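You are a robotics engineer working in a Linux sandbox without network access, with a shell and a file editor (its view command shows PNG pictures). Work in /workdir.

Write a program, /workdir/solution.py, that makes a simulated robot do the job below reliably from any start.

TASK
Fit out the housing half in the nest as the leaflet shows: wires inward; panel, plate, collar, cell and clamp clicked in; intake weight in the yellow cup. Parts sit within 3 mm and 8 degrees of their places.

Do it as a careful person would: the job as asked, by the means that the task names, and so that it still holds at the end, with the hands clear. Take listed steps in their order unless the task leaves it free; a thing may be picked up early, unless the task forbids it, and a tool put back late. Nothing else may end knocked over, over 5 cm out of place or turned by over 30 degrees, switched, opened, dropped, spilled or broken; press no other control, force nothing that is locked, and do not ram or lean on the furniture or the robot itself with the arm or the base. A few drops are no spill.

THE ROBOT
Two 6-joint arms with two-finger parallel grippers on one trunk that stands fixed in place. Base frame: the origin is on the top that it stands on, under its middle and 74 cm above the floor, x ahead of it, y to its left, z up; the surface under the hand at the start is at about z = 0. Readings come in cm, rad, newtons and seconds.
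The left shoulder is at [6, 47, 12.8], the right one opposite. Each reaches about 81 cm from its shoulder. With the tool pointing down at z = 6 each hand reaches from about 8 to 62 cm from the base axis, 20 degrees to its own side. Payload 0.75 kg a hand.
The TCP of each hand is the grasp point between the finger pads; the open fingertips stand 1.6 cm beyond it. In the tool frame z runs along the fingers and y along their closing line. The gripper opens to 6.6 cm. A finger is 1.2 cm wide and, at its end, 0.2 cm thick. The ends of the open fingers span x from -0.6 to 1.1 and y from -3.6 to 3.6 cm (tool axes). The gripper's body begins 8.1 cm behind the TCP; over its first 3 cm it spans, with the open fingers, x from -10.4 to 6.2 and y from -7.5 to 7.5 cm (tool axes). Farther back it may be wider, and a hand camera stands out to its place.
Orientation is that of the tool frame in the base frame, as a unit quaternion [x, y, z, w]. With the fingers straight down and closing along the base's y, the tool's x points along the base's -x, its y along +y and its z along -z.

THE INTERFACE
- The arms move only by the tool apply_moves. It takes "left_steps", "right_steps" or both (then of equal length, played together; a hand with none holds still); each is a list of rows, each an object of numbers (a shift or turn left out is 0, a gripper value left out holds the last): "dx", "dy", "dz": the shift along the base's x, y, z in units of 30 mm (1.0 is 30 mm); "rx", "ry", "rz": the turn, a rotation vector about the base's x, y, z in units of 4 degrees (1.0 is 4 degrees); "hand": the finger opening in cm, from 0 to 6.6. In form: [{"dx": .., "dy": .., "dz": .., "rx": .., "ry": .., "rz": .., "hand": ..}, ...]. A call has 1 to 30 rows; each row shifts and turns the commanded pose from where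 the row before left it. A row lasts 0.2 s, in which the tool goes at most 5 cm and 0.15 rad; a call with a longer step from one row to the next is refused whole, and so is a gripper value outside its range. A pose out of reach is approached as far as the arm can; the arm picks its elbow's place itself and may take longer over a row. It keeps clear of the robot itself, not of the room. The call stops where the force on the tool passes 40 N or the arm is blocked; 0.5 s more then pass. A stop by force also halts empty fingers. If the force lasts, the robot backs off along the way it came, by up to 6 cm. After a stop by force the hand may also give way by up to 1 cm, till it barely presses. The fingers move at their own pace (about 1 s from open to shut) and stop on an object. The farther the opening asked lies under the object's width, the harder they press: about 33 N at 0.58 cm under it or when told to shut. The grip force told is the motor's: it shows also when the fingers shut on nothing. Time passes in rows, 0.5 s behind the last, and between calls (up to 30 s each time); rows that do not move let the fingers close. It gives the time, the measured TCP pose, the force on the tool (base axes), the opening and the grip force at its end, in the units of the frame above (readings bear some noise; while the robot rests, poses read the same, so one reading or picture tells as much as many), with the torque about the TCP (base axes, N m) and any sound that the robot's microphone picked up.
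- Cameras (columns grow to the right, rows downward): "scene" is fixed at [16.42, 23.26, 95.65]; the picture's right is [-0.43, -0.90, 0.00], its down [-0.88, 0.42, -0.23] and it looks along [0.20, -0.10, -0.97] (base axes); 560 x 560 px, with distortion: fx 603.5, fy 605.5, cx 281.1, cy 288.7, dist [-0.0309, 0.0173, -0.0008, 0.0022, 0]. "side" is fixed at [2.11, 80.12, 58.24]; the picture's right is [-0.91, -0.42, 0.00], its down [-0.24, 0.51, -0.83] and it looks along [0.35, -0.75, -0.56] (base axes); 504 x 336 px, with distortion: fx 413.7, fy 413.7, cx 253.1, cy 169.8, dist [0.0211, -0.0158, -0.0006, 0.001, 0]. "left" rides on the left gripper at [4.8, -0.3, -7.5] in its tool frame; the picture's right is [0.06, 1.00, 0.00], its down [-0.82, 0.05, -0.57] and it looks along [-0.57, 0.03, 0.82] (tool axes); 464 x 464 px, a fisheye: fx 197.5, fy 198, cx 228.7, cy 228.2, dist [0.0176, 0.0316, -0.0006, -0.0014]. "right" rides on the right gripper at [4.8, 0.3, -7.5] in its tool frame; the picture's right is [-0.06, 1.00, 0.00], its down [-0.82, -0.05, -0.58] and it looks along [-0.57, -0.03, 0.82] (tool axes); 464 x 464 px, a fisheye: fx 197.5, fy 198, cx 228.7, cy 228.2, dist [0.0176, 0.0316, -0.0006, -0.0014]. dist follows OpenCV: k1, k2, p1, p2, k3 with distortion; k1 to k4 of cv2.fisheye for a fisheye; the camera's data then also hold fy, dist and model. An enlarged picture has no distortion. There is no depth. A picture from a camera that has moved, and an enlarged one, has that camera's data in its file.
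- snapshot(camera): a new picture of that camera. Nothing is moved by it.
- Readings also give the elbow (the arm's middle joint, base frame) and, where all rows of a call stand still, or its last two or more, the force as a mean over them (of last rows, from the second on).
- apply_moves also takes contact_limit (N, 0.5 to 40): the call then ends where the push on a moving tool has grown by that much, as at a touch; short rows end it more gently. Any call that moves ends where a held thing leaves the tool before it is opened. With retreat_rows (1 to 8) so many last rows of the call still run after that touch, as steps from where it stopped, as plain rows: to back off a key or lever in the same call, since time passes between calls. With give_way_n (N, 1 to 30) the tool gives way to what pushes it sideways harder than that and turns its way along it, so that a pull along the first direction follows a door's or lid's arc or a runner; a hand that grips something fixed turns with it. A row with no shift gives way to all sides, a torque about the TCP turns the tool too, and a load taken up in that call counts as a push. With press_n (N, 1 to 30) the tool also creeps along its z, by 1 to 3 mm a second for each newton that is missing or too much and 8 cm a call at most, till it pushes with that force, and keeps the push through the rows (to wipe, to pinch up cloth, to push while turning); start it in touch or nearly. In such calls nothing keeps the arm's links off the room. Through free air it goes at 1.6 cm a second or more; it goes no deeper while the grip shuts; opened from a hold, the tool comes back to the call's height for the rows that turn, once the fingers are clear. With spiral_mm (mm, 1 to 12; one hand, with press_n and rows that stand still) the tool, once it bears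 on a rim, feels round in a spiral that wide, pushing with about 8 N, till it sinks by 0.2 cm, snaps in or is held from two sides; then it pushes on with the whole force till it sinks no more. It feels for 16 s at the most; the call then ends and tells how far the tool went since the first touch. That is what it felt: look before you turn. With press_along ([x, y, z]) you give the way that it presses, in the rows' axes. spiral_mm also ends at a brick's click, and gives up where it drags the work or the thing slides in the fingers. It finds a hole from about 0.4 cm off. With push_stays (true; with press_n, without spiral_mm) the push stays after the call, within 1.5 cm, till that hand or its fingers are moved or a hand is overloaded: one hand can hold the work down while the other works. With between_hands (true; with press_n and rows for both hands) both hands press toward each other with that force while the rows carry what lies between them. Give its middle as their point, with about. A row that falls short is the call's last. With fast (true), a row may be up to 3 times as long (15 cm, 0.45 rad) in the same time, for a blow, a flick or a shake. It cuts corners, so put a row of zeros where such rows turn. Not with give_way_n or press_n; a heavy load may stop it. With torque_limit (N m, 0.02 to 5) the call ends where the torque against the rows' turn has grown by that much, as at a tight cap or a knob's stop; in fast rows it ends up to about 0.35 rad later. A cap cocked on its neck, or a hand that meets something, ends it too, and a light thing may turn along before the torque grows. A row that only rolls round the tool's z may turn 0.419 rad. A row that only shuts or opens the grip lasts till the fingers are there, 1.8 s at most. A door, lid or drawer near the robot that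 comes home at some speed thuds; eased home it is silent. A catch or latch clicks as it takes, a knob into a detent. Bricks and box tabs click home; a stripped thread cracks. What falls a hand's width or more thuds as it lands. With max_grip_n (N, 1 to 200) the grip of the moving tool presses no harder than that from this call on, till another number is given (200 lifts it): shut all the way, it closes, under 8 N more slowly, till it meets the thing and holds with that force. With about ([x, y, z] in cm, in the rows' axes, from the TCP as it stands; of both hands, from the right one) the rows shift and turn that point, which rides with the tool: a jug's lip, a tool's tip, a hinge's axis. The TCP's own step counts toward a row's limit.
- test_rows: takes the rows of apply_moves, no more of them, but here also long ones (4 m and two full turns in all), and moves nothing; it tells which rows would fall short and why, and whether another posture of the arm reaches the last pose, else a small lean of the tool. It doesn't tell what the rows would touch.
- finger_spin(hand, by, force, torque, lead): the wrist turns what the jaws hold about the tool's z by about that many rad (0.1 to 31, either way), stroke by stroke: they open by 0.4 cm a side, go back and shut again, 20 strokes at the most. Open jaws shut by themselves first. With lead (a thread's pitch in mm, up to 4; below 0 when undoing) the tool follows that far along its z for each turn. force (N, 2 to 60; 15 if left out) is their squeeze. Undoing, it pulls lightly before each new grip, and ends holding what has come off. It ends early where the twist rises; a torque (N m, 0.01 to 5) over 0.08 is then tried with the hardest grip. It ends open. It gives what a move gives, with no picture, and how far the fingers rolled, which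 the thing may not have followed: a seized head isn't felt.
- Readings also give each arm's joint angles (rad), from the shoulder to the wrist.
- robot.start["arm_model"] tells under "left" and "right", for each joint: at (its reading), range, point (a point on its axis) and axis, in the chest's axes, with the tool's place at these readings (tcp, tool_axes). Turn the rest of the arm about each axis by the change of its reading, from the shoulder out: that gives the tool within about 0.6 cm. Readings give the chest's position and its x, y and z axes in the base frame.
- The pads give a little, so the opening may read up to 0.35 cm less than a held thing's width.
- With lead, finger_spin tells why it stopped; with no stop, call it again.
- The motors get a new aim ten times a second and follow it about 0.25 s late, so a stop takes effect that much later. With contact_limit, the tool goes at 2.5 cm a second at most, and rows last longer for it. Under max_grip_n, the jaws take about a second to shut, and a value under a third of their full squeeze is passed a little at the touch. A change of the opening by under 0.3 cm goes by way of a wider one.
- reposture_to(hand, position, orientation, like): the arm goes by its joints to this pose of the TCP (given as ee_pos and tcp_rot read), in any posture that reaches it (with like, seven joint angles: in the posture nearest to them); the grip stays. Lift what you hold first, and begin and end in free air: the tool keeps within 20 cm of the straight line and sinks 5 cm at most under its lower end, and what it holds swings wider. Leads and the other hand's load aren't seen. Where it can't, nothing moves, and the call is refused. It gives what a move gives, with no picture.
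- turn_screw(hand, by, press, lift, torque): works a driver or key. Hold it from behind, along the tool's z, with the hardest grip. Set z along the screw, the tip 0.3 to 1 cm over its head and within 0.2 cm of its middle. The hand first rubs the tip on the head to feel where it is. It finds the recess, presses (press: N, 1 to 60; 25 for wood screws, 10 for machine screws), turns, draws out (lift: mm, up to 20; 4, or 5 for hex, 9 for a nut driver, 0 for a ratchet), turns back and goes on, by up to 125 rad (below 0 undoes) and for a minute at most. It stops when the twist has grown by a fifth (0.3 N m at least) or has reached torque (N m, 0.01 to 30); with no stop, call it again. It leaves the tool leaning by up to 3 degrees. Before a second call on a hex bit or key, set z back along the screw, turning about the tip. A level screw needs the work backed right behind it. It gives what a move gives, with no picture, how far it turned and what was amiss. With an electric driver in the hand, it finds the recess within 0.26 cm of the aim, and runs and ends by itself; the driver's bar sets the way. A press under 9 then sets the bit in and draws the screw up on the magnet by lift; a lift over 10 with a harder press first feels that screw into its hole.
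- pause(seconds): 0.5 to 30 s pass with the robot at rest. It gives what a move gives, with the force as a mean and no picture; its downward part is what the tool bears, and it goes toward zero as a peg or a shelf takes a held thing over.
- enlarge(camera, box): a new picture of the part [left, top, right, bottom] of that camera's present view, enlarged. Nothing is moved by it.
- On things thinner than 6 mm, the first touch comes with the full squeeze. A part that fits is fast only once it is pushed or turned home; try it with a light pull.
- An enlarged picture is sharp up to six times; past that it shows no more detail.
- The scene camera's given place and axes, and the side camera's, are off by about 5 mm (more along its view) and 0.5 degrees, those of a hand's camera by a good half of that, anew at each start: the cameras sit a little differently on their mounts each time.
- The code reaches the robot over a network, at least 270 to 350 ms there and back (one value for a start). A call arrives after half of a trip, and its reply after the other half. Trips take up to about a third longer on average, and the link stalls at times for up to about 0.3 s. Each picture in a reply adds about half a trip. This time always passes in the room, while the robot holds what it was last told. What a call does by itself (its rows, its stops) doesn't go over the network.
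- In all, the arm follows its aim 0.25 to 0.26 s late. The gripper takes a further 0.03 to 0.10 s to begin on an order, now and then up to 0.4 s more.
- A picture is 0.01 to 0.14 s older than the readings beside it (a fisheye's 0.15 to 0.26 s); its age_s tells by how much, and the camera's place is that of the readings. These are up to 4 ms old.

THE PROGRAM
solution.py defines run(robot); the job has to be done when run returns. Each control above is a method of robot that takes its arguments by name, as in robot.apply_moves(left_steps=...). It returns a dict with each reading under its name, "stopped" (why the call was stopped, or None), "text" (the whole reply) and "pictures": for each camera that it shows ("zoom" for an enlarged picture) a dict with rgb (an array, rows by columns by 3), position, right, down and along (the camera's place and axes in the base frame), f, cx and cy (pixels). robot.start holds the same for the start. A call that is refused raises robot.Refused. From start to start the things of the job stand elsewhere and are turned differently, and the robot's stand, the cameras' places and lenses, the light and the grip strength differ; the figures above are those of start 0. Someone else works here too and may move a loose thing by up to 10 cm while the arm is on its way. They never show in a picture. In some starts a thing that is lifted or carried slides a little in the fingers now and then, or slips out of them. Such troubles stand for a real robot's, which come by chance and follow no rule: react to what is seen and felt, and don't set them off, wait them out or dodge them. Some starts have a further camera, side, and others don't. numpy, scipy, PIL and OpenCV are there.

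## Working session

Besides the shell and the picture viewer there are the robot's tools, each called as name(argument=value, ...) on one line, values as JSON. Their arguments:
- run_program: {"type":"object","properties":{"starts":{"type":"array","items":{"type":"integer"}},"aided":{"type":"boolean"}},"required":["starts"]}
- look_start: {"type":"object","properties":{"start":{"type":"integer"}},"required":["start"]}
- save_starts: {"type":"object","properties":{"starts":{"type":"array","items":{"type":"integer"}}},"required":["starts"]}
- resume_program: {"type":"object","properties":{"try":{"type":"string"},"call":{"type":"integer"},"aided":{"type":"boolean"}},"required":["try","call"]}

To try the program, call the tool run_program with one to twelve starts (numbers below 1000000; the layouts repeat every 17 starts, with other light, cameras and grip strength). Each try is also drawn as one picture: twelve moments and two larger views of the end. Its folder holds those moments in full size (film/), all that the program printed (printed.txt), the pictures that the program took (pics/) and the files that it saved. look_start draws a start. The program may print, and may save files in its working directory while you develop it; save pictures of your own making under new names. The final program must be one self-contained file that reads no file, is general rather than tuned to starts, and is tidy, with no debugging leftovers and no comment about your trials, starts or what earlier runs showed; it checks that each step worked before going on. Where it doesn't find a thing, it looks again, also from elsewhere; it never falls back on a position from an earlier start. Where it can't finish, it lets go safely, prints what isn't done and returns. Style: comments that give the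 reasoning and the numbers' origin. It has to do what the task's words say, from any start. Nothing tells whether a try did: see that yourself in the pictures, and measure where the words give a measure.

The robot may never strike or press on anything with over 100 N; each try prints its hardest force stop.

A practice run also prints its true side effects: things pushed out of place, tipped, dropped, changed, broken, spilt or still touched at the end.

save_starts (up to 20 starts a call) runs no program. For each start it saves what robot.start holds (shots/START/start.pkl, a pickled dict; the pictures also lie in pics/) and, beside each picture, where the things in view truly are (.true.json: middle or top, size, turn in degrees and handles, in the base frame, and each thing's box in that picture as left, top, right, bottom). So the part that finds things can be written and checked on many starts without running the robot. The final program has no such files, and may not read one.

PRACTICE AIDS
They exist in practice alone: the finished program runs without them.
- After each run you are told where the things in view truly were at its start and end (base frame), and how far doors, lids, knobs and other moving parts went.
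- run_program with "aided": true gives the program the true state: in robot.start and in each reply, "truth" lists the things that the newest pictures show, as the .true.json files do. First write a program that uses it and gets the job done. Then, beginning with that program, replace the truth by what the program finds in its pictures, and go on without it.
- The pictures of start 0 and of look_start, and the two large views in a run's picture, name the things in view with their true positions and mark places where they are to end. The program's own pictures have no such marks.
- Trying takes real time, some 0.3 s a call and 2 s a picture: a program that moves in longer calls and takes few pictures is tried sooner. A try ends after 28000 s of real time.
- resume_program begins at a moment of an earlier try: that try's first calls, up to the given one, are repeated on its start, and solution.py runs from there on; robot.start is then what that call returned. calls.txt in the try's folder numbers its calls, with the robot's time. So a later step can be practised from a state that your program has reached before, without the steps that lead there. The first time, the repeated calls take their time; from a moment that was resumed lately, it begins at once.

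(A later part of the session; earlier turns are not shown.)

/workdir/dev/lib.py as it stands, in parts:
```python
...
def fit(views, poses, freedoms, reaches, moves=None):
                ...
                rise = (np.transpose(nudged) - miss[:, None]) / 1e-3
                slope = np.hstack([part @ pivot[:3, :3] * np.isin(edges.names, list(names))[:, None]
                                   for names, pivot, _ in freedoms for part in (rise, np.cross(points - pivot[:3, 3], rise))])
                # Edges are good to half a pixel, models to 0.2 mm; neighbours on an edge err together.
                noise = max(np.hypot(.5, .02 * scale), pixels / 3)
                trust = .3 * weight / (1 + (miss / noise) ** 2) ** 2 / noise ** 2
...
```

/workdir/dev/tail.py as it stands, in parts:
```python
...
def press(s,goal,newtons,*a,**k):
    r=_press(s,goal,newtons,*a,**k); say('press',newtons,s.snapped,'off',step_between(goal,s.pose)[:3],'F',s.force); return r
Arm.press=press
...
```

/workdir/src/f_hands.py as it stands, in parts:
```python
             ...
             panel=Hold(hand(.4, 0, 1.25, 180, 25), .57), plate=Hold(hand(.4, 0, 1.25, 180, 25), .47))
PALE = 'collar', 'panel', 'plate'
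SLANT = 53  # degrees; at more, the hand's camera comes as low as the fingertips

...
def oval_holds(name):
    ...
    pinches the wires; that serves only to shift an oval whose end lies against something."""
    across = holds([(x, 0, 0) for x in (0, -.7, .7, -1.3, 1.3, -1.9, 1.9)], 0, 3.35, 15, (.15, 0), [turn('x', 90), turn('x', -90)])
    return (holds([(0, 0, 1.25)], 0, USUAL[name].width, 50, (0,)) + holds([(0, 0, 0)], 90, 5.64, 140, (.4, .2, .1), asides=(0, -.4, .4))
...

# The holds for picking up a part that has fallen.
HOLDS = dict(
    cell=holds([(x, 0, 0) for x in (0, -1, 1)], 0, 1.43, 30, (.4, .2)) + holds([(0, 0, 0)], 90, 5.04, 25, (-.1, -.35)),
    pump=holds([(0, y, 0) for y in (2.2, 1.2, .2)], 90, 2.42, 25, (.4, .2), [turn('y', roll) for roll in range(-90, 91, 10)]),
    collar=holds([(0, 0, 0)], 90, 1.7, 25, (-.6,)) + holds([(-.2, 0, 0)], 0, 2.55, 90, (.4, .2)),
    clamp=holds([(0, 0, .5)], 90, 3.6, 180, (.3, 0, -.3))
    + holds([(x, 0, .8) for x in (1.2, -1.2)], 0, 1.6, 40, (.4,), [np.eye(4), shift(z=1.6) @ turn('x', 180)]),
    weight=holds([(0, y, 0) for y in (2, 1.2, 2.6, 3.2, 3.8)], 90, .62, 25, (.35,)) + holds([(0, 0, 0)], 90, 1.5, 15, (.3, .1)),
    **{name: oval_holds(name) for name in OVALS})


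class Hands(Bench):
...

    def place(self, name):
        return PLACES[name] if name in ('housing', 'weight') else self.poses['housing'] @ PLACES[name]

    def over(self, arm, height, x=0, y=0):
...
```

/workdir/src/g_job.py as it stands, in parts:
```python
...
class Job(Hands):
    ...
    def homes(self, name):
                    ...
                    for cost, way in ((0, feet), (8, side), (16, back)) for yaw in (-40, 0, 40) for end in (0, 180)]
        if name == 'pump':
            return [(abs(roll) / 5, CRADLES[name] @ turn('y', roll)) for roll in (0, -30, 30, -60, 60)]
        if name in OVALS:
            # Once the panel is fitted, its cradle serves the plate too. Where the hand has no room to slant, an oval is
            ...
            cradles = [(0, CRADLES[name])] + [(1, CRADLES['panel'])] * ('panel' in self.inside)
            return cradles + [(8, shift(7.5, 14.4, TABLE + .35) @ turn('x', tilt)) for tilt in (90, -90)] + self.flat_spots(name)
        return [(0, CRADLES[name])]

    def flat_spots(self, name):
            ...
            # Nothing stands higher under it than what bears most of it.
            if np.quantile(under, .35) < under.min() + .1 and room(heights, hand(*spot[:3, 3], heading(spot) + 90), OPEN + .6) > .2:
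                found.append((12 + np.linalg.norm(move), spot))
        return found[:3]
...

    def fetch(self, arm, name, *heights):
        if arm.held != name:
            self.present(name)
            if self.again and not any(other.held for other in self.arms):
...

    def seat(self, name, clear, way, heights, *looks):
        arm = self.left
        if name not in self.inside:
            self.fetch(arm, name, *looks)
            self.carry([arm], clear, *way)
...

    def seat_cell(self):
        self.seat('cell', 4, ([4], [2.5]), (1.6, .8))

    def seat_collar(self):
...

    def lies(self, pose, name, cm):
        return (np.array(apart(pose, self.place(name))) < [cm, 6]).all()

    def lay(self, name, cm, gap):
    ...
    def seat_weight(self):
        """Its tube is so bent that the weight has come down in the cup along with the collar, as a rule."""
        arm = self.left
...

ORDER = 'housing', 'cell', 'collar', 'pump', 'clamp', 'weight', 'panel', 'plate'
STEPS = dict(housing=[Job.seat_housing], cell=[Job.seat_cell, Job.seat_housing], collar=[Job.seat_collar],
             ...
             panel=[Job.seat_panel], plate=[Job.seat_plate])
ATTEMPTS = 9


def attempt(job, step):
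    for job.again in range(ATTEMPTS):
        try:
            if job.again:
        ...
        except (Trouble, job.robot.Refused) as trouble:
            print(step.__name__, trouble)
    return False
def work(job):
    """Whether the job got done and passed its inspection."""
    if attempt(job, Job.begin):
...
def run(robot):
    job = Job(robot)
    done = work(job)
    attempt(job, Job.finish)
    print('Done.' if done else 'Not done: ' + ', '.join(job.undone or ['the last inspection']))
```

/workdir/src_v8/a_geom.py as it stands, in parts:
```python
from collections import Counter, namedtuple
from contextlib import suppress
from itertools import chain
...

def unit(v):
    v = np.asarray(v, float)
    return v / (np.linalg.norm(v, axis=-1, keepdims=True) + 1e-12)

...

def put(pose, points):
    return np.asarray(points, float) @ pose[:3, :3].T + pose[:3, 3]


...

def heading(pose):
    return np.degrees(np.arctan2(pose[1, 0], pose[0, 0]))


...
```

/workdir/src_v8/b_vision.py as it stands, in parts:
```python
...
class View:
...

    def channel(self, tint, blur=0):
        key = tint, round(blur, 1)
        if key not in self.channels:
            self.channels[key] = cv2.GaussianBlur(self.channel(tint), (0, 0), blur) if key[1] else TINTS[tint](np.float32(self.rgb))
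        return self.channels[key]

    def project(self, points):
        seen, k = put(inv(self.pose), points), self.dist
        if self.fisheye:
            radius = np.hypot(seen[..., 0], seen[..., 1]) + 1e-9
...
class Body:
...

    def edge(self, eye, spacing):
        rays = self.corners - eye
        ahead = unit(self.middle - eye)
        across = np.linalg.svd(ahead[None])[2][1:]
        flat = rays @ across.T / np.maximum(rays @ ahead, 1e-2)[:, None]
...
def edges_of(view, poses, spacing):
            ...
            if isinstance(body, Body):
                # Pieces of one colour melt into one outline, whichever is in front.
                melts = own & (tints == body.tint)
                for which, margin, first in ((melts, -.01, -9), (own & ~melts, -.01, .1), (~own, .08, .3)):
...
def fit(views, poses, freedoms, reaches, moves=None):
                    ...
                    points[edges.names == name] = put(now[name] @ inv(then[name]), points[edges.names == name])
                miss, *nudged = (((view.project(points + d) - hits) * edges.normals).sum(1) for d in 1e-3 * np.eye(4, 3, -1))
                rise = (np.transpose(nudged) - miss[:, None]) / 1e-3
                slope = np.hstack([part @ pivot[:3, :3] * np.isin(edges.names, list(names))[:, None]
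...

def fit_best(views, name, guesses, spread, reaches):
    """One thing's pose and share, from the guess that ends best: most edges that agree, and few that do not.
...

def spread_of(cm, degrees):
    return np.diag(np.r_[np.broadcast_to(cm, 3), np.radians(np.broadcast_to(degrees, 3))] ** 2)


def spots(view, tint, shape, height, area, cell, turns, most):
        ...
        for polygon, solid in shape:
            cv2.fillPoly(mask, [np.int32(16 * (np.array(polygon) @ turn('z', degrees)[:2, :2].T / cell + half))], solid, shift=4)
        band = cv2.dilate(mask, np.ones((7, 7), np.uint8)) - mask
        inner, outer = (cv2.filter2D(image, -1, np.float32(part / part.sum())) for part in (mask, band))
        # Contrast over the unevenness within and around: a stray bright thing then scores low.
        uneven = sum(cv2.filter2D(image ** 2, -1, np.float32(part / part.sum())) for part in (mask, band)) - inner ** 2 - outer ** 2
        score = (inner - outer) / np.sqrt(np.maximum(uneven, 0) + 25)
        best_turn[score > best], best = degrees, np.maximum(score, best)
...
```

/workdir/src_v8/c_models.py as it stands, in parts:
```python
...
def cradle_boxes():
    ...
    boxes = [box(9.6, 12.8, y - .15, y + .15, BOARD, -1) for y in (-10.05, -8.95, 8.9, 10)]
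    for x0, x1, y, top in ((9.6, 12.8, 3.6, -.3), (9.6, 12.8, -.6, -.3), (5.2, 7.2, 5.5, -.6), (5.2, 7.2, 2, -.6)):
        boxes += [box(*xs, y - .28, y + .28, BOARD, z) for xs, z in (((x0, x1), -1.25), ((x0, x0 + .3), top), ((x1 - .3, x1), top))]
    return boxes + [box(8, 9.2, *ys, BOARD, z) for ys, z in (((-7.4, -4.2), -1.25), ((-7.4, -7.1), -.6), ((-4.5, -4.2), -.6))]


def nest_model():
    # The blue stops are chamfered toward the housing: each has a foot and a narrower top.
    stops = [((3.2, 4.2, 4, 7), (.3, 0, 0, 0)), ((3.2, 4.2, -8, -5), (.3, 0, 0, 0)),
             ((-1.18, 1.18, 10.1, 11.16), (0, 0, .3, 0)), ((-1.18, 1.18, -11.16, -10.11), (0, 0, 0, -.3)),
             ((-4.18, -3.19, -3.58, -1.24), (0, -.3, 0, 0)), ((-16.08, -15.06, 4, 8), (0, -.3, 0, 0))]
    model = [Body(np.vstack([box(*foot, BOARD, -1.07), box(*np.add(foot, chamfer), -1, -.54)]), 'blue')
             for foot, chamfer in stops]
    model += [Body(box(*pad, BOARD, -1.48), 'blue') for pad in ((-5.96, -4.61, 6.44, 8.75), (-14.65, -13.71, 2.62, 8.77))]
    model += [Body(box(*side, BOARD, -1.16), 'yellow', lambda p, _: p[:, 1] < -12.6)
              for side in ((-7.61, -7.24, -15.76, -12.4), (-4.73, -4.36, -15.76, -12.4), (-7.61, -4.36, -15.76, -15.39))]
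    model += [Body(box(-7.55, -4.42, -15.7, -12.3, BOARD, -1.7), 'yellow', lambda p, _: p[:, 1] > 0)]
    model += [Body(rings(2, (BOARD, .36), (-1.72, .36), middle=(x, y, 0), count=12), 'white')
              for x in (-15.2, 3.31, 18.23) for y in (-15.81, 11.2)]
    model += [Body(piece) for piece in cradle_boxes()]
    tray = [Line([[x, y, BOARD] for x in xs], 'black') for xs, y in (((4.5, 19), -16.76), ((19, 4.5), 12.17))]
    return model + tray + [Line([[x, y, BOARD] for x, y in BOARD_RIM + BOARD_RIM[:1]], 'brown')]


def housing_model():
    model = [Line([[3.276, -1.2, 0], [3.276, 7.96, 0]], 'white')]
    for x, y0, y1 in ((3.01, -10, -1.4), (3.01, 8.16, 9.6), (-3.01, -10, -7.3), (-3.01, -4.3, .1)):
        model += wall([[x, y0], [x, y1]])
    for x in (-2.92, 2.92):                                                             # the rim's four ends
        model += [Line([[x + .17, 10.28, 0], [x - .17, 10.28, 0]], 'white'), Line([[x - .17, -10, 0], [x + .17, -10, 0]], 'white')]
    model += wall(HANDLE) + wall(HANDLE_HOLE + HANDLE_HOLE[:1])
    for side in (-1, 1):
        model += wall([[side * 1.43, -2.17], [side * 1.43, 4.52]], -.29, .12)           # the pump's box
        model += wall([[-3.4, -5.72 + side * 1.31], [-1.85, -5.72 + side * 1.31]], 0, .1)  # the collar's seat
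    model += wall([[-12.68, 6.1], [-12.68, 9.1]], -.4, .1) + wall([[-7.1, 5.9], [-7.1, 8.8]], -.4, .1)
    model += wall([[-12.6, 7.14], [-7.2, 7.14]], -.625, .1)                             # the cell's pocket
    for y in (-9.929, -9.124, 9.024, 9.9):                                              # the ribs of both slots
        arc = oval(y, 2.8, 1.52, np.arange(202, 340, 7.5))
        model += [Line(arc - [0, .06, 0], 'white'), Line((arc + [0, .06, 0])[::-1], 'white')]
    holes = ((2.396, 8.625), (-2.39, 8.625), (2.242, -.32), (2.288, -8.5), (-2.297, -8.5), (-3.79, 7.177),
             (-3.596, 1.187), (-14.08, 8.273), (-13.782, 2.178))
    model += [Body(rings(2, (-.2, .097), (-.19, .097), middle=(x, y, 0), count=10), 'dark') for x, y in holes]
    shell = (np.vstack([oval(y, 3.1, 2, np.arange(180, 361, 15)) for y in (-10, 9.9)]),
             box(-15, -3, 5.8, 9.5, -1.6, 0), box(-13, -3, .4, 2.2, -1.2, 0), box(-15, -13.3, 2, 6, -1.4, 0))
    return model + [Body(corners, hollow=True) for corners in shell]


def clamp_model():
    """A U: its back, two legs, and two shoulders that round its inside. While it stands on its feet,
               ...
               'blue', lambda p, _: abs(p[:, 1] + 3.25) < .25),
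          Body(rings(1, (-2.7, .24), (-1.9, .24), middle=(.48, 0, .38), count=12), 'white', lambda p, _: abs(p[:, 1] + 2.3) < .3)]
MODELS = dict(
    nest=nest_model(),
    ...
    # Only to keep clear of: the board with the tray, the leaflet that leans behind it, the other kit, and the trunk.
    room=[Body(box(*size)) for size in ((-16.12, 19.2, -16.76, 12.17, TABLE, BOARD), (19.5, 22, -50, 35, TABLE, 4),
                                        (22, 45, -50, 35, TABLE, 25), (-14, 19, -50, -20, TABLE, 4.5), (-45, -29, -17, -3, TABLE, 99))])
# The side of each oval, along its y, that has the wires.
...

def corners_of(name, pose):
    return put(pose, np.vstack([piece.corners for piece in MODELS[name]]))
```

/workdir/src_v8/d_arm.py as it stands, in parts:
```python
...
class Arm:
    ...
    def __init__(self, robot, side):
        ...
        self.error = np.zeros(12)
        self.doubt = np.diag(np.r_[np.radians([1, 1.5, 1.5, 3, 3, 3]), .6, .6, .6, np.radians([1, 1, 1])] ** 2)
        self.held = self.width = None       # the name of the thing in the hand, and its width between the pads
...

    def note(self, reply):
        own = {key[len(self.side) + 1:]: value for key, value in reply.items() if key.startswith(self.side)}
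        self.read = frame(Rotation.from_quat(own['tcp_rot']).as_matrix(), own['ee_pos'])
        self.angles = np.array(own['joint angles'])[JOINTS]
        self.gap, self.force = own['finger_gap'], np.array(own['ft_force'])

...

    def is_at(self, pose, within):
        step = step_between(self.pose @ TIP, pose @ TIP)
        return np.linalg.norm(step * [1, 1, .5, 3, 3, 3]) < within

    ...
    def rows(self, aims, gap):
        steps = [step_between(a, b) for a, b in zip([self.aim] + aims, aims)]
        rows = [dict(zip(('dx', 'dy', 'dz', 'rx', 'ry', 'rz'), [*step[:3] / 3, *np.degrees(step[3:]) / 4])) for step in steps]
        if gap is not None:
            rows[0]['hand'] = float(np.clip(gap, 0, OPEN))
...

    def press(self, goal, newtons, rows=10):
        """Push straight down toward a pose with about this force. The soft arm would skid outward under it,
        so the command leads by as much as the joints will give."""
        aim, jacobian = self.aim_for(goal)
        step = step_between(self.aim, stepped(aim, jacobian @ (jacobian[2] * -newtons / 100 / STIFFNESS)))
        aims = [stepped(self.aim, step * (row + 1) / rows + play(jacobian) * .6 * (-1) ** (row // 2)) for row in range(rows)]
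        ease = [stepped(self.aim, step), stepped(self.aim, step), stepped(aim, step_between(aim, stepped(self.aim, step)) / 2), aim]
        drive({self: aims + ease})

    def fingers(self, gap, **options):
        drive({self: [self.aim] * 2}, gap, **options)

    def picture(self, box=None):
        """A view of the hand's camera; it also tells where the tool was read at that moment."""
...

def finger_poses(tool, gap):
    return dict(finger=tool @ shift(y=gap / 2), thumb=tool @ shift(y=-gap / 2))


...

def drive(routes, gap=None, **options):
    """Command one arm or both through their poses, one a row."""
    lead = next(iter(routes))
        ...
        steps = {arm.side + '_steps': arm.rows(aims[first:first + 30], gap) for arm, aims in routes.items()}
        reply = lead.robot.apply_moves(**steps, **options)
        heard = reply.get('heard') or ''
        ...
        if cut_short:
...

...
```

```bash
cd /workdir && cat > tmp/e2.py <<'EOF'
exec(open('/workdir/tmp/ed.py').read())
sub(A,"from collections import Counter, namedtuple\n",'''"""Fit out the housing half in the nest, in the leaflet's order.

The scene camera finds the nest and the loose things. Before each grip and each fit, a hand's camera lays models of
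the things over its picture. That measures the part and the housing, and it corrects the arm's own readings, which
are some degrees off. Each step is checked, by the fingers' opening, the click or a look. After a mishap, the part
is searched for, put back so that it can be taken afresh, and fitted anew.

Lengths are in cm and angles in degrees, unless a name or a comment says otherwise. A pose is a 4 x 4 matrix, and a
twist is a shift and a rotation vector (rad).
"""
from collections import Counter, namedtuple
''')
sub(A,"\n\ndef unit(v):","\n\n# ---------------------------------------------------------------- poses\ndef unit(v):")
sub(A,"def put(pose, points):\n",'def put(pose, points):\n    """Points of a pose\'s own frame, in the outer frame."""\n')
sub(A,"def heading(pose):\n",'def heading(pose):\n    """Which way its x points, as seen from above."""\n')

sub(B,"""            self.channels[key] = cv2.GaussianBlur(self.channel(tint), (0, 0), blur) if key[1] else TINTS[tint](np.float32(self.rgb))
""","""            self.channels[key] = (cv2.GaussianBlur(self.channel(tint), (0, 0), blur) if key[1]
                                  else TINTS[tint](np.float32(self.rgb)))
""")
sub(B,"""    def channel(self, tint, blur=0):
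""","""    def channel(self, tint, blur=0):
        \"\"\"The picture in one tint, blurred by so many pixels.\"\"\"
""")
sub(B,"""    def project(self, points):
""","""    def project(self, points):
        \"\"\"The pixels of these points, by OpenCV's lens models.\"\"\"
""")
sub(B,"""                miss, *nudged = (((view.project(points + d) - hits) * edges.normals).sum(1) for d in 1e-3 * np.eye(4, 3, -1))
""","""                miss, *nudged = (((view.project(points + nudge) - hits) * edges.normals).sum(1)
                                 for nudge in 1e-3 * np.eye(4, 3, -1))
""")
sub(B,"""            cv2.fillPoly(mask, [np.int32(16 * (np.array(polygon) @ turn('z', degrees)[:2, :2].T / cell + half))], solid, shift=4)
""","""            corners = np.array(polygon) @ turn('z', degrees)[:2, :2].T / cell + half
            cv2.fillPoly(mask, [np.int32(16 * corners)], solid, shift=4)
""")
sub(B,"""        inner, outer = (cv2.filter2D(image, -1, np.float32(part / part.sum())) for part in (mask, band))
        # Contrast over the unevenness within and around: a stray bright thing then scores low.
        uneven = sum(cv2.filter2D(image ** 2, -1, np.float32(part / part.sum())) for part in (mask, band)) - inner ** 2 - outer ** 2
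""","""        means = [np.float32(part / part.sum()) for part in (mask, band)]
        inner, outer = (cv2.filter2D(image, -1, mean) for mean in means)
        # Contrast over the unevenness within and around (at least the grain's 5 grey levels): a stray bright
        # thing then scores low.
        uneven = sum(cv2.filter2D(image ** 2, -1, mean) for mean in means) - inner ** 2 - outer ** 2
""")
sub(B,"def spread_of(cm, degrees):\n",'def spread_of(cm, degrees):\n    """The covariance of a twist with these standard deviations."""\n')
sub(B,"""    def edge(self, eye, spacing):
        rays = self.corners - eye
""","""    def edge(self, eye, spacing):
        \"\"\"Points on the outline, with its direction, the way out, and whether each counts.\"\"\"
        rays = self.corners - eye
""")
sub(B,"""                # Pieces of one colour melt into one outline, whichever is in front.
""","""                # Pieces of one colour melt into one outline, whichever is in front. Other things hide with
                # 0.8 mm to spare, for their poses are no surer than that.
""")

sub(C,"""    for x0, x1, y, top in ((9.6, 12.8, 3.6, -.3), (9.6, 12.8, -.6, -.3), (5.2, 7.2, 5.5, -.6), (5.2, 7.2, 2, -.6)):
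        boxes += [box(*xs, y - .28, y + .28, BOARD, z) for xs, z in (((x0, x1), -1.25), ((x0, x0 + .3), top), ((x1 - .3, x1), top))]
    return boxes + [box(8, 9.2, *ys, BOARD, z) for ys, z in (((-7.4, -4.2), -1.25), ((-7.4, -7.1), -.6), ((-4.5, -4.2), -.6))]
""","""    for x0, x1, y, top in ((9.6, 12.8, 3.6, -.3), (9.6, 12.8, -.6, -.3), (5.2, 7.2, 5.5, -.6), (5.2, 7.2, 2, -.6)):
        boxes += [box(*xs, y - .28, y + .28, BOARD, z)
                  for xs, z in (((x0, x1), -1.25), ((x0, x0 + .3), top), ((x1 - .3, x1), top))]
    return boxes + [box(8, 9.2, *ys, BOARD, z)
                    for ys, z in (((-7.4, -4.2), -1.25), ((-7.4, -7.1), -.6), ((-4.5, -4.2), -.6))]
""")
between(C,"def nest_model():","def clamp_model():",'''def nest_model():
    # The blue stops are chamfered toward the housing: each has a foot and a narrower top. Two pads bear the handle.
    stops = [((3.2, 4.2, 4, 7), (.3, 0, 0, 0)), ((3.2, 4.2, -8, -5), (.3, 0, 0, 0)),
             ((-1.18, 1.18, 10.1, 11.16), (0, 0, .3, 0)), ((-1.18, 1.18, -11.16, -10.11), (0, 0, 0, -.3)),
             ((-4.18, -3.19, -3.58, -1.24), (0, -.3, 0, 0)), ((-16.08, -15.06, 4, 8), (0, -.3, 0, 0))]
    model = [Body(np.vstack([box(*foot, BOARD, -1.07), box(*np.add(foot, chamfer), -1, -.54)]), 'blue')
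             for foot, chamfer in stops]
    model += [Body(box(*pad, BOARD, -1.48), 'blue') for pad in ((-5.96, -4.61, 6.44, 8.75), (-14.65, -13.71, 2.62, 8.77))]
    # The yellow cup: three walls and a floor, open toward the housing.
    model += [Body(box(*side, BOARD, -1.16), 'yellow', lambda p, _: p[:, 1] < -12.6)
              for side in ((-7.61, -7.24, -15.76, -12.4), (-4.73, -4.36, -15.76, -12.4), (-7.61, -4.36, -15.76, -15.39))]
    model += [Body(box(-7.55, -4.42, -15.7, -12.3, BOARD, -1.7), 'yellow', lambda p, _: p[:, 1] > 0)]
    # The screws of board and tray, the cradles, and the rims.
    model += [Body(rings(2, (BOARD, .36), (-1.72, .36), middle=(x, y, 0), count=12), 'white')
              for x in (-15.2, 3.31, 18.23) for y in (-15.81, 11.2)]
    model += [Body(piece) for piece in cradle_boxes()]
    tray = [Line([[x, y, BOARD] for x in xs], 'black') for xs, y in (((4.5, 19), -16.76), ((19, 4.5), 12.17))]
    return model + tray + [Line([[x, y, BOARD] for x, y in BOARD_RIM + BOARD_RIM[:1]], 'brown')]


def housing_model():
    # The barrel's rim with its four ends, and the handle.
    model = [Line([[3.276, -1.2, 0], [3.276, 7.96, 0]], 'white')]
    for x, y0, y1 in ((3.01, -10, -1.4), (3.01, 8.16, 9.6), (-3.01, -10, -7.3), (-3.01, -4.3, .1)):
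        model += wall([[x, y0], [x, y1]])
    for x in (-2.92, 2.92):
        model += [Line([[x + way, y, 0], [x - way, y, 0]], 'white') for y, way in ((10.28, .17), (-10, -.17))]
    model += wall(HANDLE) + wall(HANDLE_HOLE + HANDLE_HOLE[:1])
    # The pump's box, the collar's seat, and the cell's pocket.
    for side in (-1, 1):
        model += wall([[side * 1.43, -2.17], [side * 1.43, 4.52]], -.29, .12)
        model += wall([[-3.4, -5.72 + side * 1.31], [-1.85, -5.72 + side * 1.31]], 0, .1)
    model += wall([[-12.68, 6.1], [-12.68, 9.1]], -.4, .1) + wall([[-7.1, 5.9], [-7.1, 8.8]], -.4, .1)
    model += wall([[-12.6, 7.14], [-7.2, 7.14]], -.625, .1)
    # The ribs of the plate's and the panel's slots, and the screw holes.
    for y in (-9.929, -9.124, 9.024, 9.9):
        arc = oval(y, 2.8, 1.52, np.arange(202, 340, 7.5))
        model += [Line(arc - [0, .06, 0], 'white'), Line((arc + [0, .06, 0])[::-1], 'white')]
    holes = ((2.396, 8.625), (-2.39, 8.625), (2.242, -.32), (2.288, -8.5), (-2.297, -8.5), (-3.79, 7.177),
             (-3.596, 1.187), (-14.08, 8.273), (-13.782, 2.178))
    model += [Body(rings(2, (-.2, .097), (-.19, .097), middle=(x, y, 0), count=10), 'dark') for x, y in holes]
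    shell = (np.vstack([oval(y, 3.1, 2, np.arange(180, 361, 15)) for y in (-10, 9.9)]),
             box(-15, -3, 5.8, 9.5, -1.6, 0), box(-13, -3, .4, 2.2, -1.2, 0), box(-15, -13.3, 2, 6, -1.4, 0))
    return model + [Body(corners, hollow=True) for corners in shell]


''')
sub(C,"""    for side in (-1, 1):
        sections += [np.multiply(rectangle(1.55, 1.8, -.9, 1.45), [side, 1]), np.multiply([(1.6, -.1), (.5, 1.35), (1.6, 1.35)], [side, 1])]
    return [Body([(x, y, z) for x, z in section for y in (-.8, .8)], 'black', lambda p, eye: (p[:, 2] > -.85) | (eye[2] < 0))
            for section in sections]
""","""    leg, shoulder = rectangle(1.55, 1.8, -.9, 1.45), [(1.6, -.1), (.5, 1.35), (1.6, 1.35)]
    sections += [np.multiply(section, [side, 1]) for side in (-1, 1) for section in (leg, shoulder)]
    return [Body([(x, y, z) for x, z in section for y in (-.8, .8)], 'black',
                 lambda p, eye: (p[:, 2] > -.85) | (eye[2] < 0)) for section in sections]
""")
sub(C,"""          Body(rings(1, (-2.7, .24), (-1.9, .24), middle=(.48, 0, .38), count=12), 'white', lambda p, _: abs(p[:, 1] + 2.3) < .3)]""",
"""          Body(rings(1, (-2.7, .24), (-1.9, .24), middle=(.48, 0, .38), count=12),
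               'white', lambda p, _: abs(p[:, 1] + 2.3) < .3)]""")
sub(C,"""    room=[Body(box(*size)) for size in ((-16.12, 19.2, -16.76, 12.17, TABLE, BOARD), (19.5, 22, -50, 35, TABLE, 4),
                                        (22, 45, -50, 35, TABLE, 25), (-14, 19, -50, -20, TABLE, 4.5), (-45, -29, -17, -3, TABLE, 99))])""",
"""    room=[Body(box(*plan, TABLE, top)) for *plan, top in (
        (-16.12, 19.2, -16.76, 12.17, BOARD), (19.5, 22, -50, 35, 4), (22, 45, -50, 35, 25), (-14, 19, -50, -20, 4.5),
        (-45, -29, -17, -3, 99))])""")
sub(C,"def corners_of(name, pose):\n",'def corners_of(name, pose):\n    """All corners of a thing\'s model, with the thing at this pose."""\n')

sub(D,"""        self.doubt = np.diag(np.r_[""","""        # The fingertips lie some millimetres and 2 to 6 degrees from their reading, mostly by the light wrist's joints.
        self.doubt = np.diag(np.r_[""")
sub(D,"    def note(self, reply):\n",'    def note(self, reply):\n        """Take this arm\'s readings from a reply."""\n')
sub(D,"        self.gap, self.force = own['finger_gap'], np.array(own['ft_force'])","        self.gap = own['finger_gap']")
sub(D,"    def is_at(self, pose, within):\n",'    def is_at(self, pose, within):\n        """Height counts half, and a turn by what it shifts a point 3 cm from the fingertips."""\n')
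sub(D,"""        steps = [step_between(a, b) for a, b in zip([self.aim] + aims, aims)]
        rows = [dict(zip(('dx', 'dy', 'dz', 'rx', 'ry', 'rz'), [*step[:3] / 3, *np.degrees(step[3:]) / 4])) for step in steps]
""","""        \"\"\"The rows, in units of 3 cm and 4 degrees, that command these poses one after the other.\"\"\"
        steps = [step_between(a, b) for a, b in zip([self.aim] + aims, aims)]
        rows = [dict(zip(('dx', 'dy', 'dz', 'rx', 'ry', 'rz'), [*step[:3] / 3, *np.degrees(step[3:]) / 4]))
                for step in steps]
""")
between(D,"    def press(self, goal","    def picture(",'''    def press(self, goal, newtons, rows=10):
        """Push straight down toward a pose with about this force, and ease off. The soft arm would skid outward
        under it, so the command leads by as much as the joints will give; a wobble keeps them from sticking."""
        aim, jacobian = self.aim_for(goal)
        pushed = stepped(aim, jacobian @ (jacobian[2] * -newtons / 100 / STIFFNESS))
        step, wobble = step_between(self.aim, pushed), .6 * play(jacobian)
        aims = [stepped(self.aim, step * (row + 1) / rows + wobble * (-1) ** (row // 2)) for row in range(rows)]
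        drive({self: aims + [pushed, pushed, stepped(aim, step_between(aim, pushed) / 2), aim]})

    def fingers(self, gap):
        drive({self: [self.aim] * 2}, gap)

''')
sub(D,"""            arm.doubt[6:, 6:] += spread_of(np.sqrt(.003 + .004 * cm + .001 * degrees), np.sqrt(.03 + .01 * cm + .004 * degrees))
""","""            arm.doubt[6:, 6:] += spread_of(np.sqrt(.003 + .004 * cm + .001 * degrees),
                                           np.sqrt(.03 + .01 * cm + .004 * degrees))
""")
sub(D,"""        rows = int(max(max(np.linalg.norm(step[:3]), 22 * np.linalg.norm(step[3:])) for step in steps.values()) / (.2 * speed)) + 1
""","""        length = max(max(np.linalg.norm(step[:3]), 22 * np.linalg.norm(step[3:])) for step in steps.values())
        rows = int(length / (.2 * speed)) + 1
""")
sub(D,"""        for arm, (aim, jacobian) in aimed.items():
            routes[arm] += [stepped(aim, play(jacobian) * wobble * size) for size in np.repeat(np.linspace(1, 0, 9) * (-1) ** np.arange(9), 2)]
""","""        # Each swing lasts two rows, for the arm follows a quarter of a second late.
        swings = wobble * np.repeat(np.linspace(1, 0, 9) * (-1) ** np.arange(9), 2)
        for arm, (aim, jacobian) in aimed.items():
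            routes[arm] += [stepped(aim, play(jacobian) * swing) for swing in swings]
""")
sub(D,"def drive(routes, gap=None, **options):\n    \"\"\"Command one arm or both through their poses, one a row.\"\"\"","def drive(routes, gap=None):\n    \"\"\"Command one arm or both through their poses, one a row and 30 rows a call.\"\"\"")
sub(D,"apply_moves(**steps, **options)","apply_moves(**steps)")
sub(D,"def move(goals, speed=10, wobble=0., **options):","def move(goals, speed=10, wobble=0., gap=None):")
sub(D,"for arm, aims in routes.items()}, **options)","for arm, aims in routes.items()}, gap)")
sub(D,"def take(robot, camera, box=None):\n",'def take(robot, camera, box=None):\n    """A camera\'s picture; with a box, that part of it, enlarged."""\n')
sub(D,"def finger_poses(tool, gap):\n",'def finger_poses(tool, gap):\n    """Where the models of both fingers are at this opening."""\n')

sub(E_,"""            guesses = [shift(*sight * (TABLE - corners_of('clamp', guess)[:, 2].min()) / sight[2]) @ guess for guess in guesses[:6]]
""","""            guesses = [shift(*sight * (TABLE - corners_of('clamp', guess)[:, 2].min()) / sight[2]) @ guess
                       for guess in guesses[:6]]
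""")
sub(E_,"""        likely = hunt([above], name, [spot @ way for way in ATTITUDES[name][::2]], lattice([8, 8, 0, 0, 0, 0], [.25] * 6), .25)
""","""        guesses = [spot @ way for way in ATTITUDES[name][::2]]
        likely = hunt([above], name, guesses, lattice([8, 8, 0, 0, 0, 0], [.25] * 6), .25)
""")
sub(E_,"""            return Freedom([name], arm.pose @ TIP, spread), lattice([.9, 0, .9, 0, .42 * bool(tilt), 0], [.15, 1, .3, 1, .07, 1])
""","""            farther = lattice([.9, 0, .9, 0, .42 * bool(tilt), 0], [.15, 1, .3, 1, .07, 1])
            return Freedom([name], arm.pose @ TIP, spread), farther
""")
sub(E_,"""        hiders = self.left.hiders() + self.right.hiders() + [(MODELS[name], carried[name]) for name in set(carried) - {focus}]
""","""        hiders = self.left.hiders() + self.right.hiders()
        hiders += [(MODELS[name], pose) for name, pose in carried.items() if name != focus]
""")
sub(E_,"""    def locate(self, arm, views, focus, trusting=False):
""","""    def locate(self, arm, views, focus, trusting=False):
        \"\"\"Fit the hand's error, the housing and the thing in `focus` to these views together, and keep the result.\"\"\"
""")
sub(E_,"""            if match.shares[name] < .6 and name == (focus or 'housing') and not trusting:
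""","""            # A thing that shows poorly may have gone farther than the fit reaches.
            if match.shares[name] < .6 and name == (focus or 'housing') and not trusting:
""")
sub(E_,"""                wider = [*freedoms[:index], freedom._replace(spread=freedom.spread + np.diag(moves[index] ** 2)), *freedoms[index + 1:]]
                match = max(match, fit(views, poses, wider, (.3, .2, .12, .07), moves), key=lambda match: match.counts.total())
""","""                wider = list(freedoms)
                wider[index] = freedom._replace(spread=freedom.spread + np.diag(moves[index] ** 2))
                match = fullest([match, fit(views, poses, wider, (.3, .2, .12, .07), moves)])
""")
sub(E_,"match = max(matches, key=lambda match: match.counts.total())","match = fullest(matches)")
sub(B,"def fit_best(",'''def fullest(matches):
    """The match in which most edges agree."""
    return max(matches, key=lambda match: match.counts.total())


def fit_best(''')
sub(E_,"""        match = fit(views, poses, freedoms + [Freedom(list(poses), np.eye(4), spread_of([.05, .05, .01], .05))], (.4, .3, .2, .12, .08))
""","""        freedoms.append(Freedom(list(poses), np.eye(4), spread_of([.05, .05, .01], .05)))
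        match = fit(views, poses, freedoms, (.4, .3, .2, .12, .08))
""")
sub(E_,"""    def expect(self, name, pose):
""","""    def expect(self, name, pose):
        \"\"\"Take a thing to lie level at this pose, till a look says better.\"\"\"
""")
sub(E_,"""    def find_nest(self):
        view""","""    def find_nest(self):
        \"\"\"Find the brown board anywhere in reach. Its outline is alike from both ends; the stops tell which is which.\"\"\"
        view""")
sub(E_,"""    def pose_in(self, views, name, guesses):
""","""    def pose_in(self, views, name, guesses):
        \"\"\"A thing's whole pose and its share, from guesses that are least sure along the scene camera's sight.\"\"\"
""")

between(F,"    across = holds([(x, 0, 0) for x in (0, -.7","\n\n# The holds for picking","""    faces = holds([(0, 0, 1.25)], 0, USUAL[name].width, 50, (0,))
    ends = holds([(0, 0, 0)], 90, 5.64, 140, (.4, .2, .1), asides=(0, -.4, .4))
    across = holds([(x, 0, 0) for x in (0, -.7, .7, -1.3, 1.3, -1.9, 1.9)], 0, 3.35, 15, (.15, 0),
                   [turn('x', 90), turn('x', -90)])
    return faces + ends + [hold._replace(cost=hold.cost + 5, far=3.5) for hold in across]
""")
sub(F,"# The holds for picking up a part that has fallen.","# The holds for picking up a part that has fallen. Their widths are the models' own.")
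sub(F,"""    pump=holds([(0, y, 0) for y in (2.2, 1.2, .2)], 90, 2.42, 25, (.4, .2), [turn('y', roll) for roll in range(-90, 91, 10)]),
""","""    pump=holds([(0, y, 0) for y in (2.2, 1.2, .2)], 90, 2.42, 25, (.4, .2),
               [turn('y', roll) for roll in range(-90, 91, 10)]),
""")
sub(F,"""    weight=holds([(0, y, 0) for y in (2, 1.2, 2.6, 3.2, 3.8)], 90, .62, 25, (.35,)) + holds([(0, 0, 0)], 90, 1.5, 15, (.3, .1)),
""","""    weight=holds([(0, y, 0) for y in (2, 1.2, 2.6, 3.2, 3.8)], 90, .62, 25, (.35,))
    + holds([(0, 0, 0)], 90, 1.5, 15, (.3, .1)),
""")
sub(F,"    def place(self, name):\n",'    def place(self, name):\n        """Where a thing belongs, as the housing now lies."""\n')
sub(F,"PALE = 'collar', 'panel', 'plate'\n","PALE = 'collar', 'panel', 'plate'  # as white as the housing\n")

sub(G,"""            return cradles + [(8, shift(7.5, 14.4, TABLE + .35) @ turn('x', tilt)) for tilt in (90, -90)] + self.flat_spots(name)
""","""            beside = [(8, shift(7.5, 14.4, TABLE + .35) @ turn('x', tilt)) for tilt in (90, -90)]
            return cradles + beside + self.flat_spots(name)
""")
sub(G,"""            if np.quantile(under, .35) < under.min() + .1 and room(heights, hand(*spot[:3, 3], heading(spot) + 90), OPEN + .6) > .2:
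""","""            even = np.quantile(under, .35) < under.min() + .1
            if even and room(heights, hand(*spot[:3, 3], heading(spot) + 90), OPEN + .6) > .2:
""")
sub(G,"""        if name == 'pump':
            return [(abs(roll)""","""        if name == 'pump':
            # One that has rolled far is rolled back in stages.
            return [(abs(roll)""")
sub(G,"""    def fetch(self, arm, name, *heights):
""","""    def fetch(self, arm, name, *heights):
        \"\"\"Have a part in this hand, with its usual hold.\"\"\"
""")
sub(G,"""    def seat(self, name, clear, way, heights, *looks):
""","""    def seat(self, name, clear, way, heights, *looks):
        \"\"\"Fetch a part, carry it along a way, lower it by these heights, and click it in. The way clears the housing's
        rim and what is fitted; the last height leaves the part just over its catches.\"\"\"
""")
sub(G,"""    def lies(self, pose, name, cm):
""","""    def lies(self, pose, name, cm):
        \"\"\"Whether a pose is so near to a thing's place. The job allows 3 mm and 8 degrees; the rest is for the look's error.\"\"\"
""")
sub(G,'''"""Its tube is so bent that the weight has come down in the cup along with the collar, as a rule."""''',
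'''"""The weight hangs on the collar's stiff tube, which carries it over the cup. So it is only lifted if it has
        come down beside its place."""''')
sub(G,"""    def seat_cell(self):
""","""    def seat_cell(self):
        \"\"\"Each wired part keeps the side that its wires leave from, so they end up inward, as they lay on the tray.\"\"\"
""") if 0 else None
sub(G,"ORDER = 'housing'","# The leaflet's order. Pump and collar are one picture there; the collar clicks first, while the pump can still follow.\nORDER = 'housing'")
sub(G,"ATTEMPTS = 9\n","ATTEMPTS = 9  # three tries with each of three holds\n")
sub(G,"def attempt(job, step):\n",'def attempt(job, step):\n    """Whether a step got done, at the first go or after recovering from its mishaps."""\n')
sub(G,"print(step.__name__, trouble)","print(f'{step.__name__}: {trouble}')")
sub(G,'''"""Whether the job got done and passed its inspection."""''','''"""Whether the job got done and passed its inspection. What fails that is done anew, twice at the most."""''')
sub(G,"""    job = Job(robot)
    done = work(job)
    attempt(job, Job.finish)
    print('Done.' if done else 'Not done: ' + ', '.join(job.undone or ['the last inspection']))""","""    job, done = Job(robot), False
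    try:
        done = work(job)
    finally:
        attempt(job, Job.finish)
        print('Done.' if done else 'Not done: ' + ', '.join(job.undone or ['the last inspection']))""")
EOF
python3 tmp/e2.py; for f in src/*.py; do awk -v f=$f '{ if (length($0)>125) print f":"NR": "length($0) }' $f; done; grep -n "force" src/*.py dev/tail.py; python3 -m pyflakes --version
```

```text
src/b_vision.py:275: 126
src/g_job.py:197: 128
src/d_arm.py:21:# How stiff each joint is (N m / rad), from the lag of the joints against the force while pressing.
src/d_arm.py:157:        """Push straight down toward a pose with about this force, and ease off. The soft arm would skid outward
dev/tail.py:58:    r=_press(s,goal,newtons,*a,**k); say('press',newtons,s.snapped,'off',step_between(goal,s.pose)[:3],'F',s.force); return r
python3.13: No module named pyflakes
```

```bash
cd /workdir && ls runs/040_start120/pics | tail -5; ls runs/040_start120/film; ls *.png tmp/leaf* 2>/dev/null | head
```

```text
380_scene.png
381_zoom.json
381_zoom.png
382_zoom.json
382_zoom.png
00_0s.png
01_37s.png
02_90s.png
03_120s.png
04_188s.png
05_270s.png
06_373s.png
07_497s.png
08_699s.png
09_778s.png
10_913s.png
11_1011s.png
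```

View /workdir/runs/040_start120/film.png

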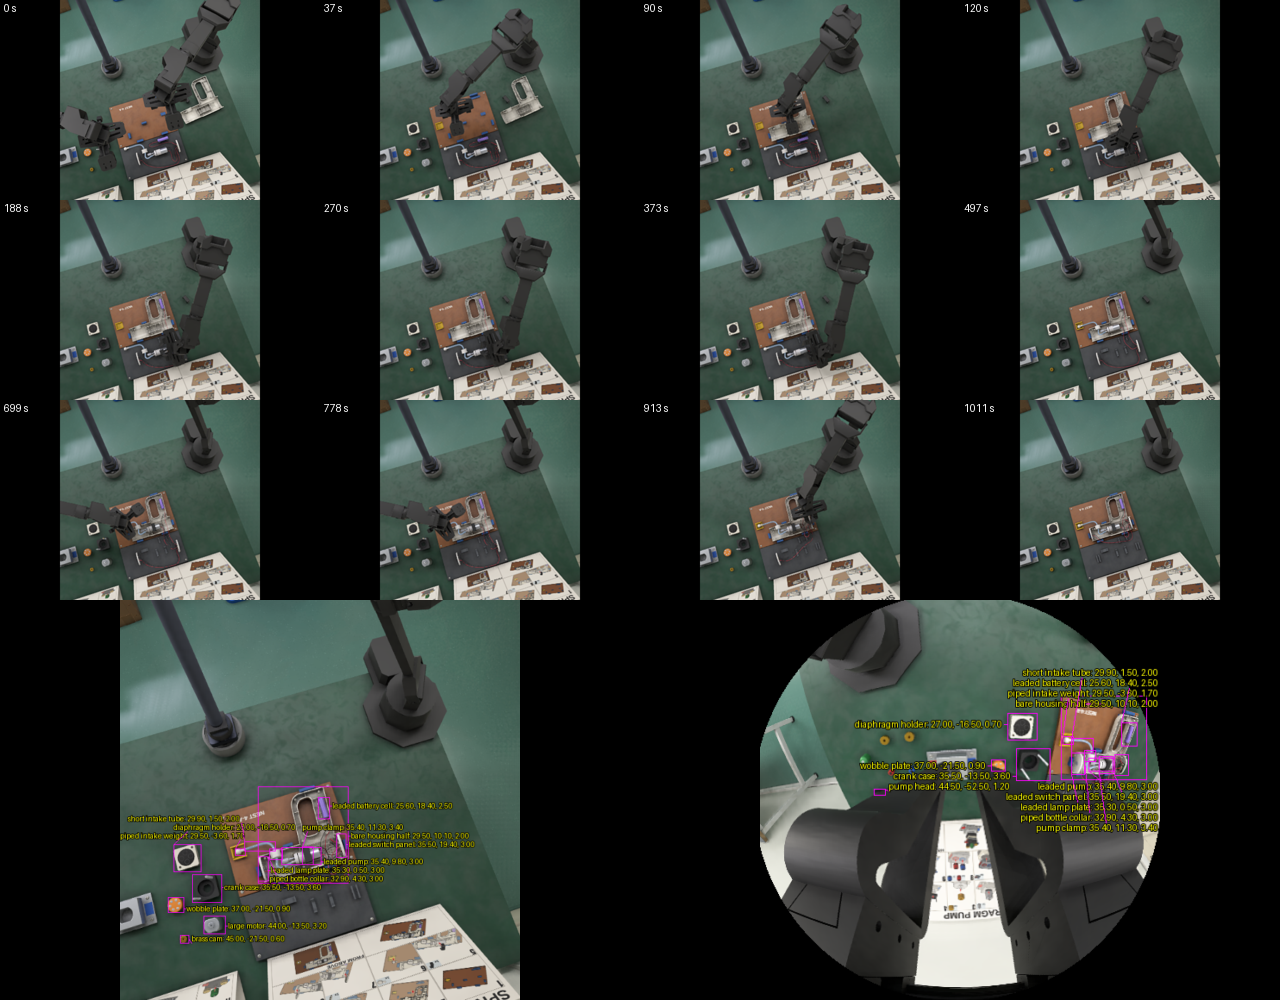

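```bash
cd /workdir && cat > tmp/e3.py <<'EOF'
exec(open('/workdir/tmp/ed.py').read())
sub(G,'''"""Whether a pose is so near to a thing's place. The job allows 3 mm and 8 degrees; the rest is for the look's error."""''',
'''"""Whether a pose is so near to a thing's place. Of the 3 mm and 8 degrees allowed, some is kept for the look."""''')
sub(B,"""                slope = np.hstack([part @ pivot[:3, :3] * np.isin(edges.names, list(names))[:, None]
                                   for names, pivot, _ in freedoms for part in (rise, np.cross(points - pivot[:3, 3], rise))])
""","""                slope = np.hstack([part @ pivot[:3, :3] * np.isin(edges.names, list(names))[:, None]
                                   for names, pivot, _ in freedoms
                                   for part in (rise, np.cross(points - pivot[:3, 3], rise))])
""")
sub('/workdir/dev/tail.py',",'F',s.force)",")")
EOF
python3 tmp/e3.py; cp tmp/main.py tmp/main_mishap.py; echo 'def main(robot): whole(robot)' > tmp/main.py; python3 build.py dev/tail.py tmp/main.py; python3 - <<'EOF'
import ast,builtins
src=open('/workdir/dev/lib.py').read(); t=ast.parse(src)
defined={n.name for n in ast.walk(t) if isinstance(n,(ast.FunctionDef,ast.ClassDef))}|{n.id for n in ast.walk(t) if isinstance(n,ast.Name) and isinstance(n.ctx,ast.Store)}|{a.arg for n in ast.walk(t) if isinstance(n,ast.arguments) for a in n.args+n.kwonlyargs+[x for x in(n.vararg,n.kwarg) if x]}|{(a.asname or a.name) for n in ast.walk(t) if isinstance(n,(ast.Import,ast.ImportFrom)) for a in n.names}|{'trouble'}
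used={n.id for n in ast.walk(t) if isinstance(n,ast.Name) and isinstance(n.ctx,ast.Load)}; attrs={n.attr for n in ast.walk(t) if isinstance(n,ast.Attribute) and isinstance(n.ctx,ast.Load)}
print('undefined',used-defined-set(dir(builtins))); print('unused',defined-used-attrs)
print('attr stored unused',{n.attr for n in ast.walk(t) if isinstance(n,ast.Attribute) and isinstance(n.ctx,ast.Store)}-attrs)
g={'REPLAY':1}; exec(open('/workdir/solution.py').read(),g); print('ok')
EOF
```

```text
undefined set()
unused {'_'}
attr stored unused set()
ok
```

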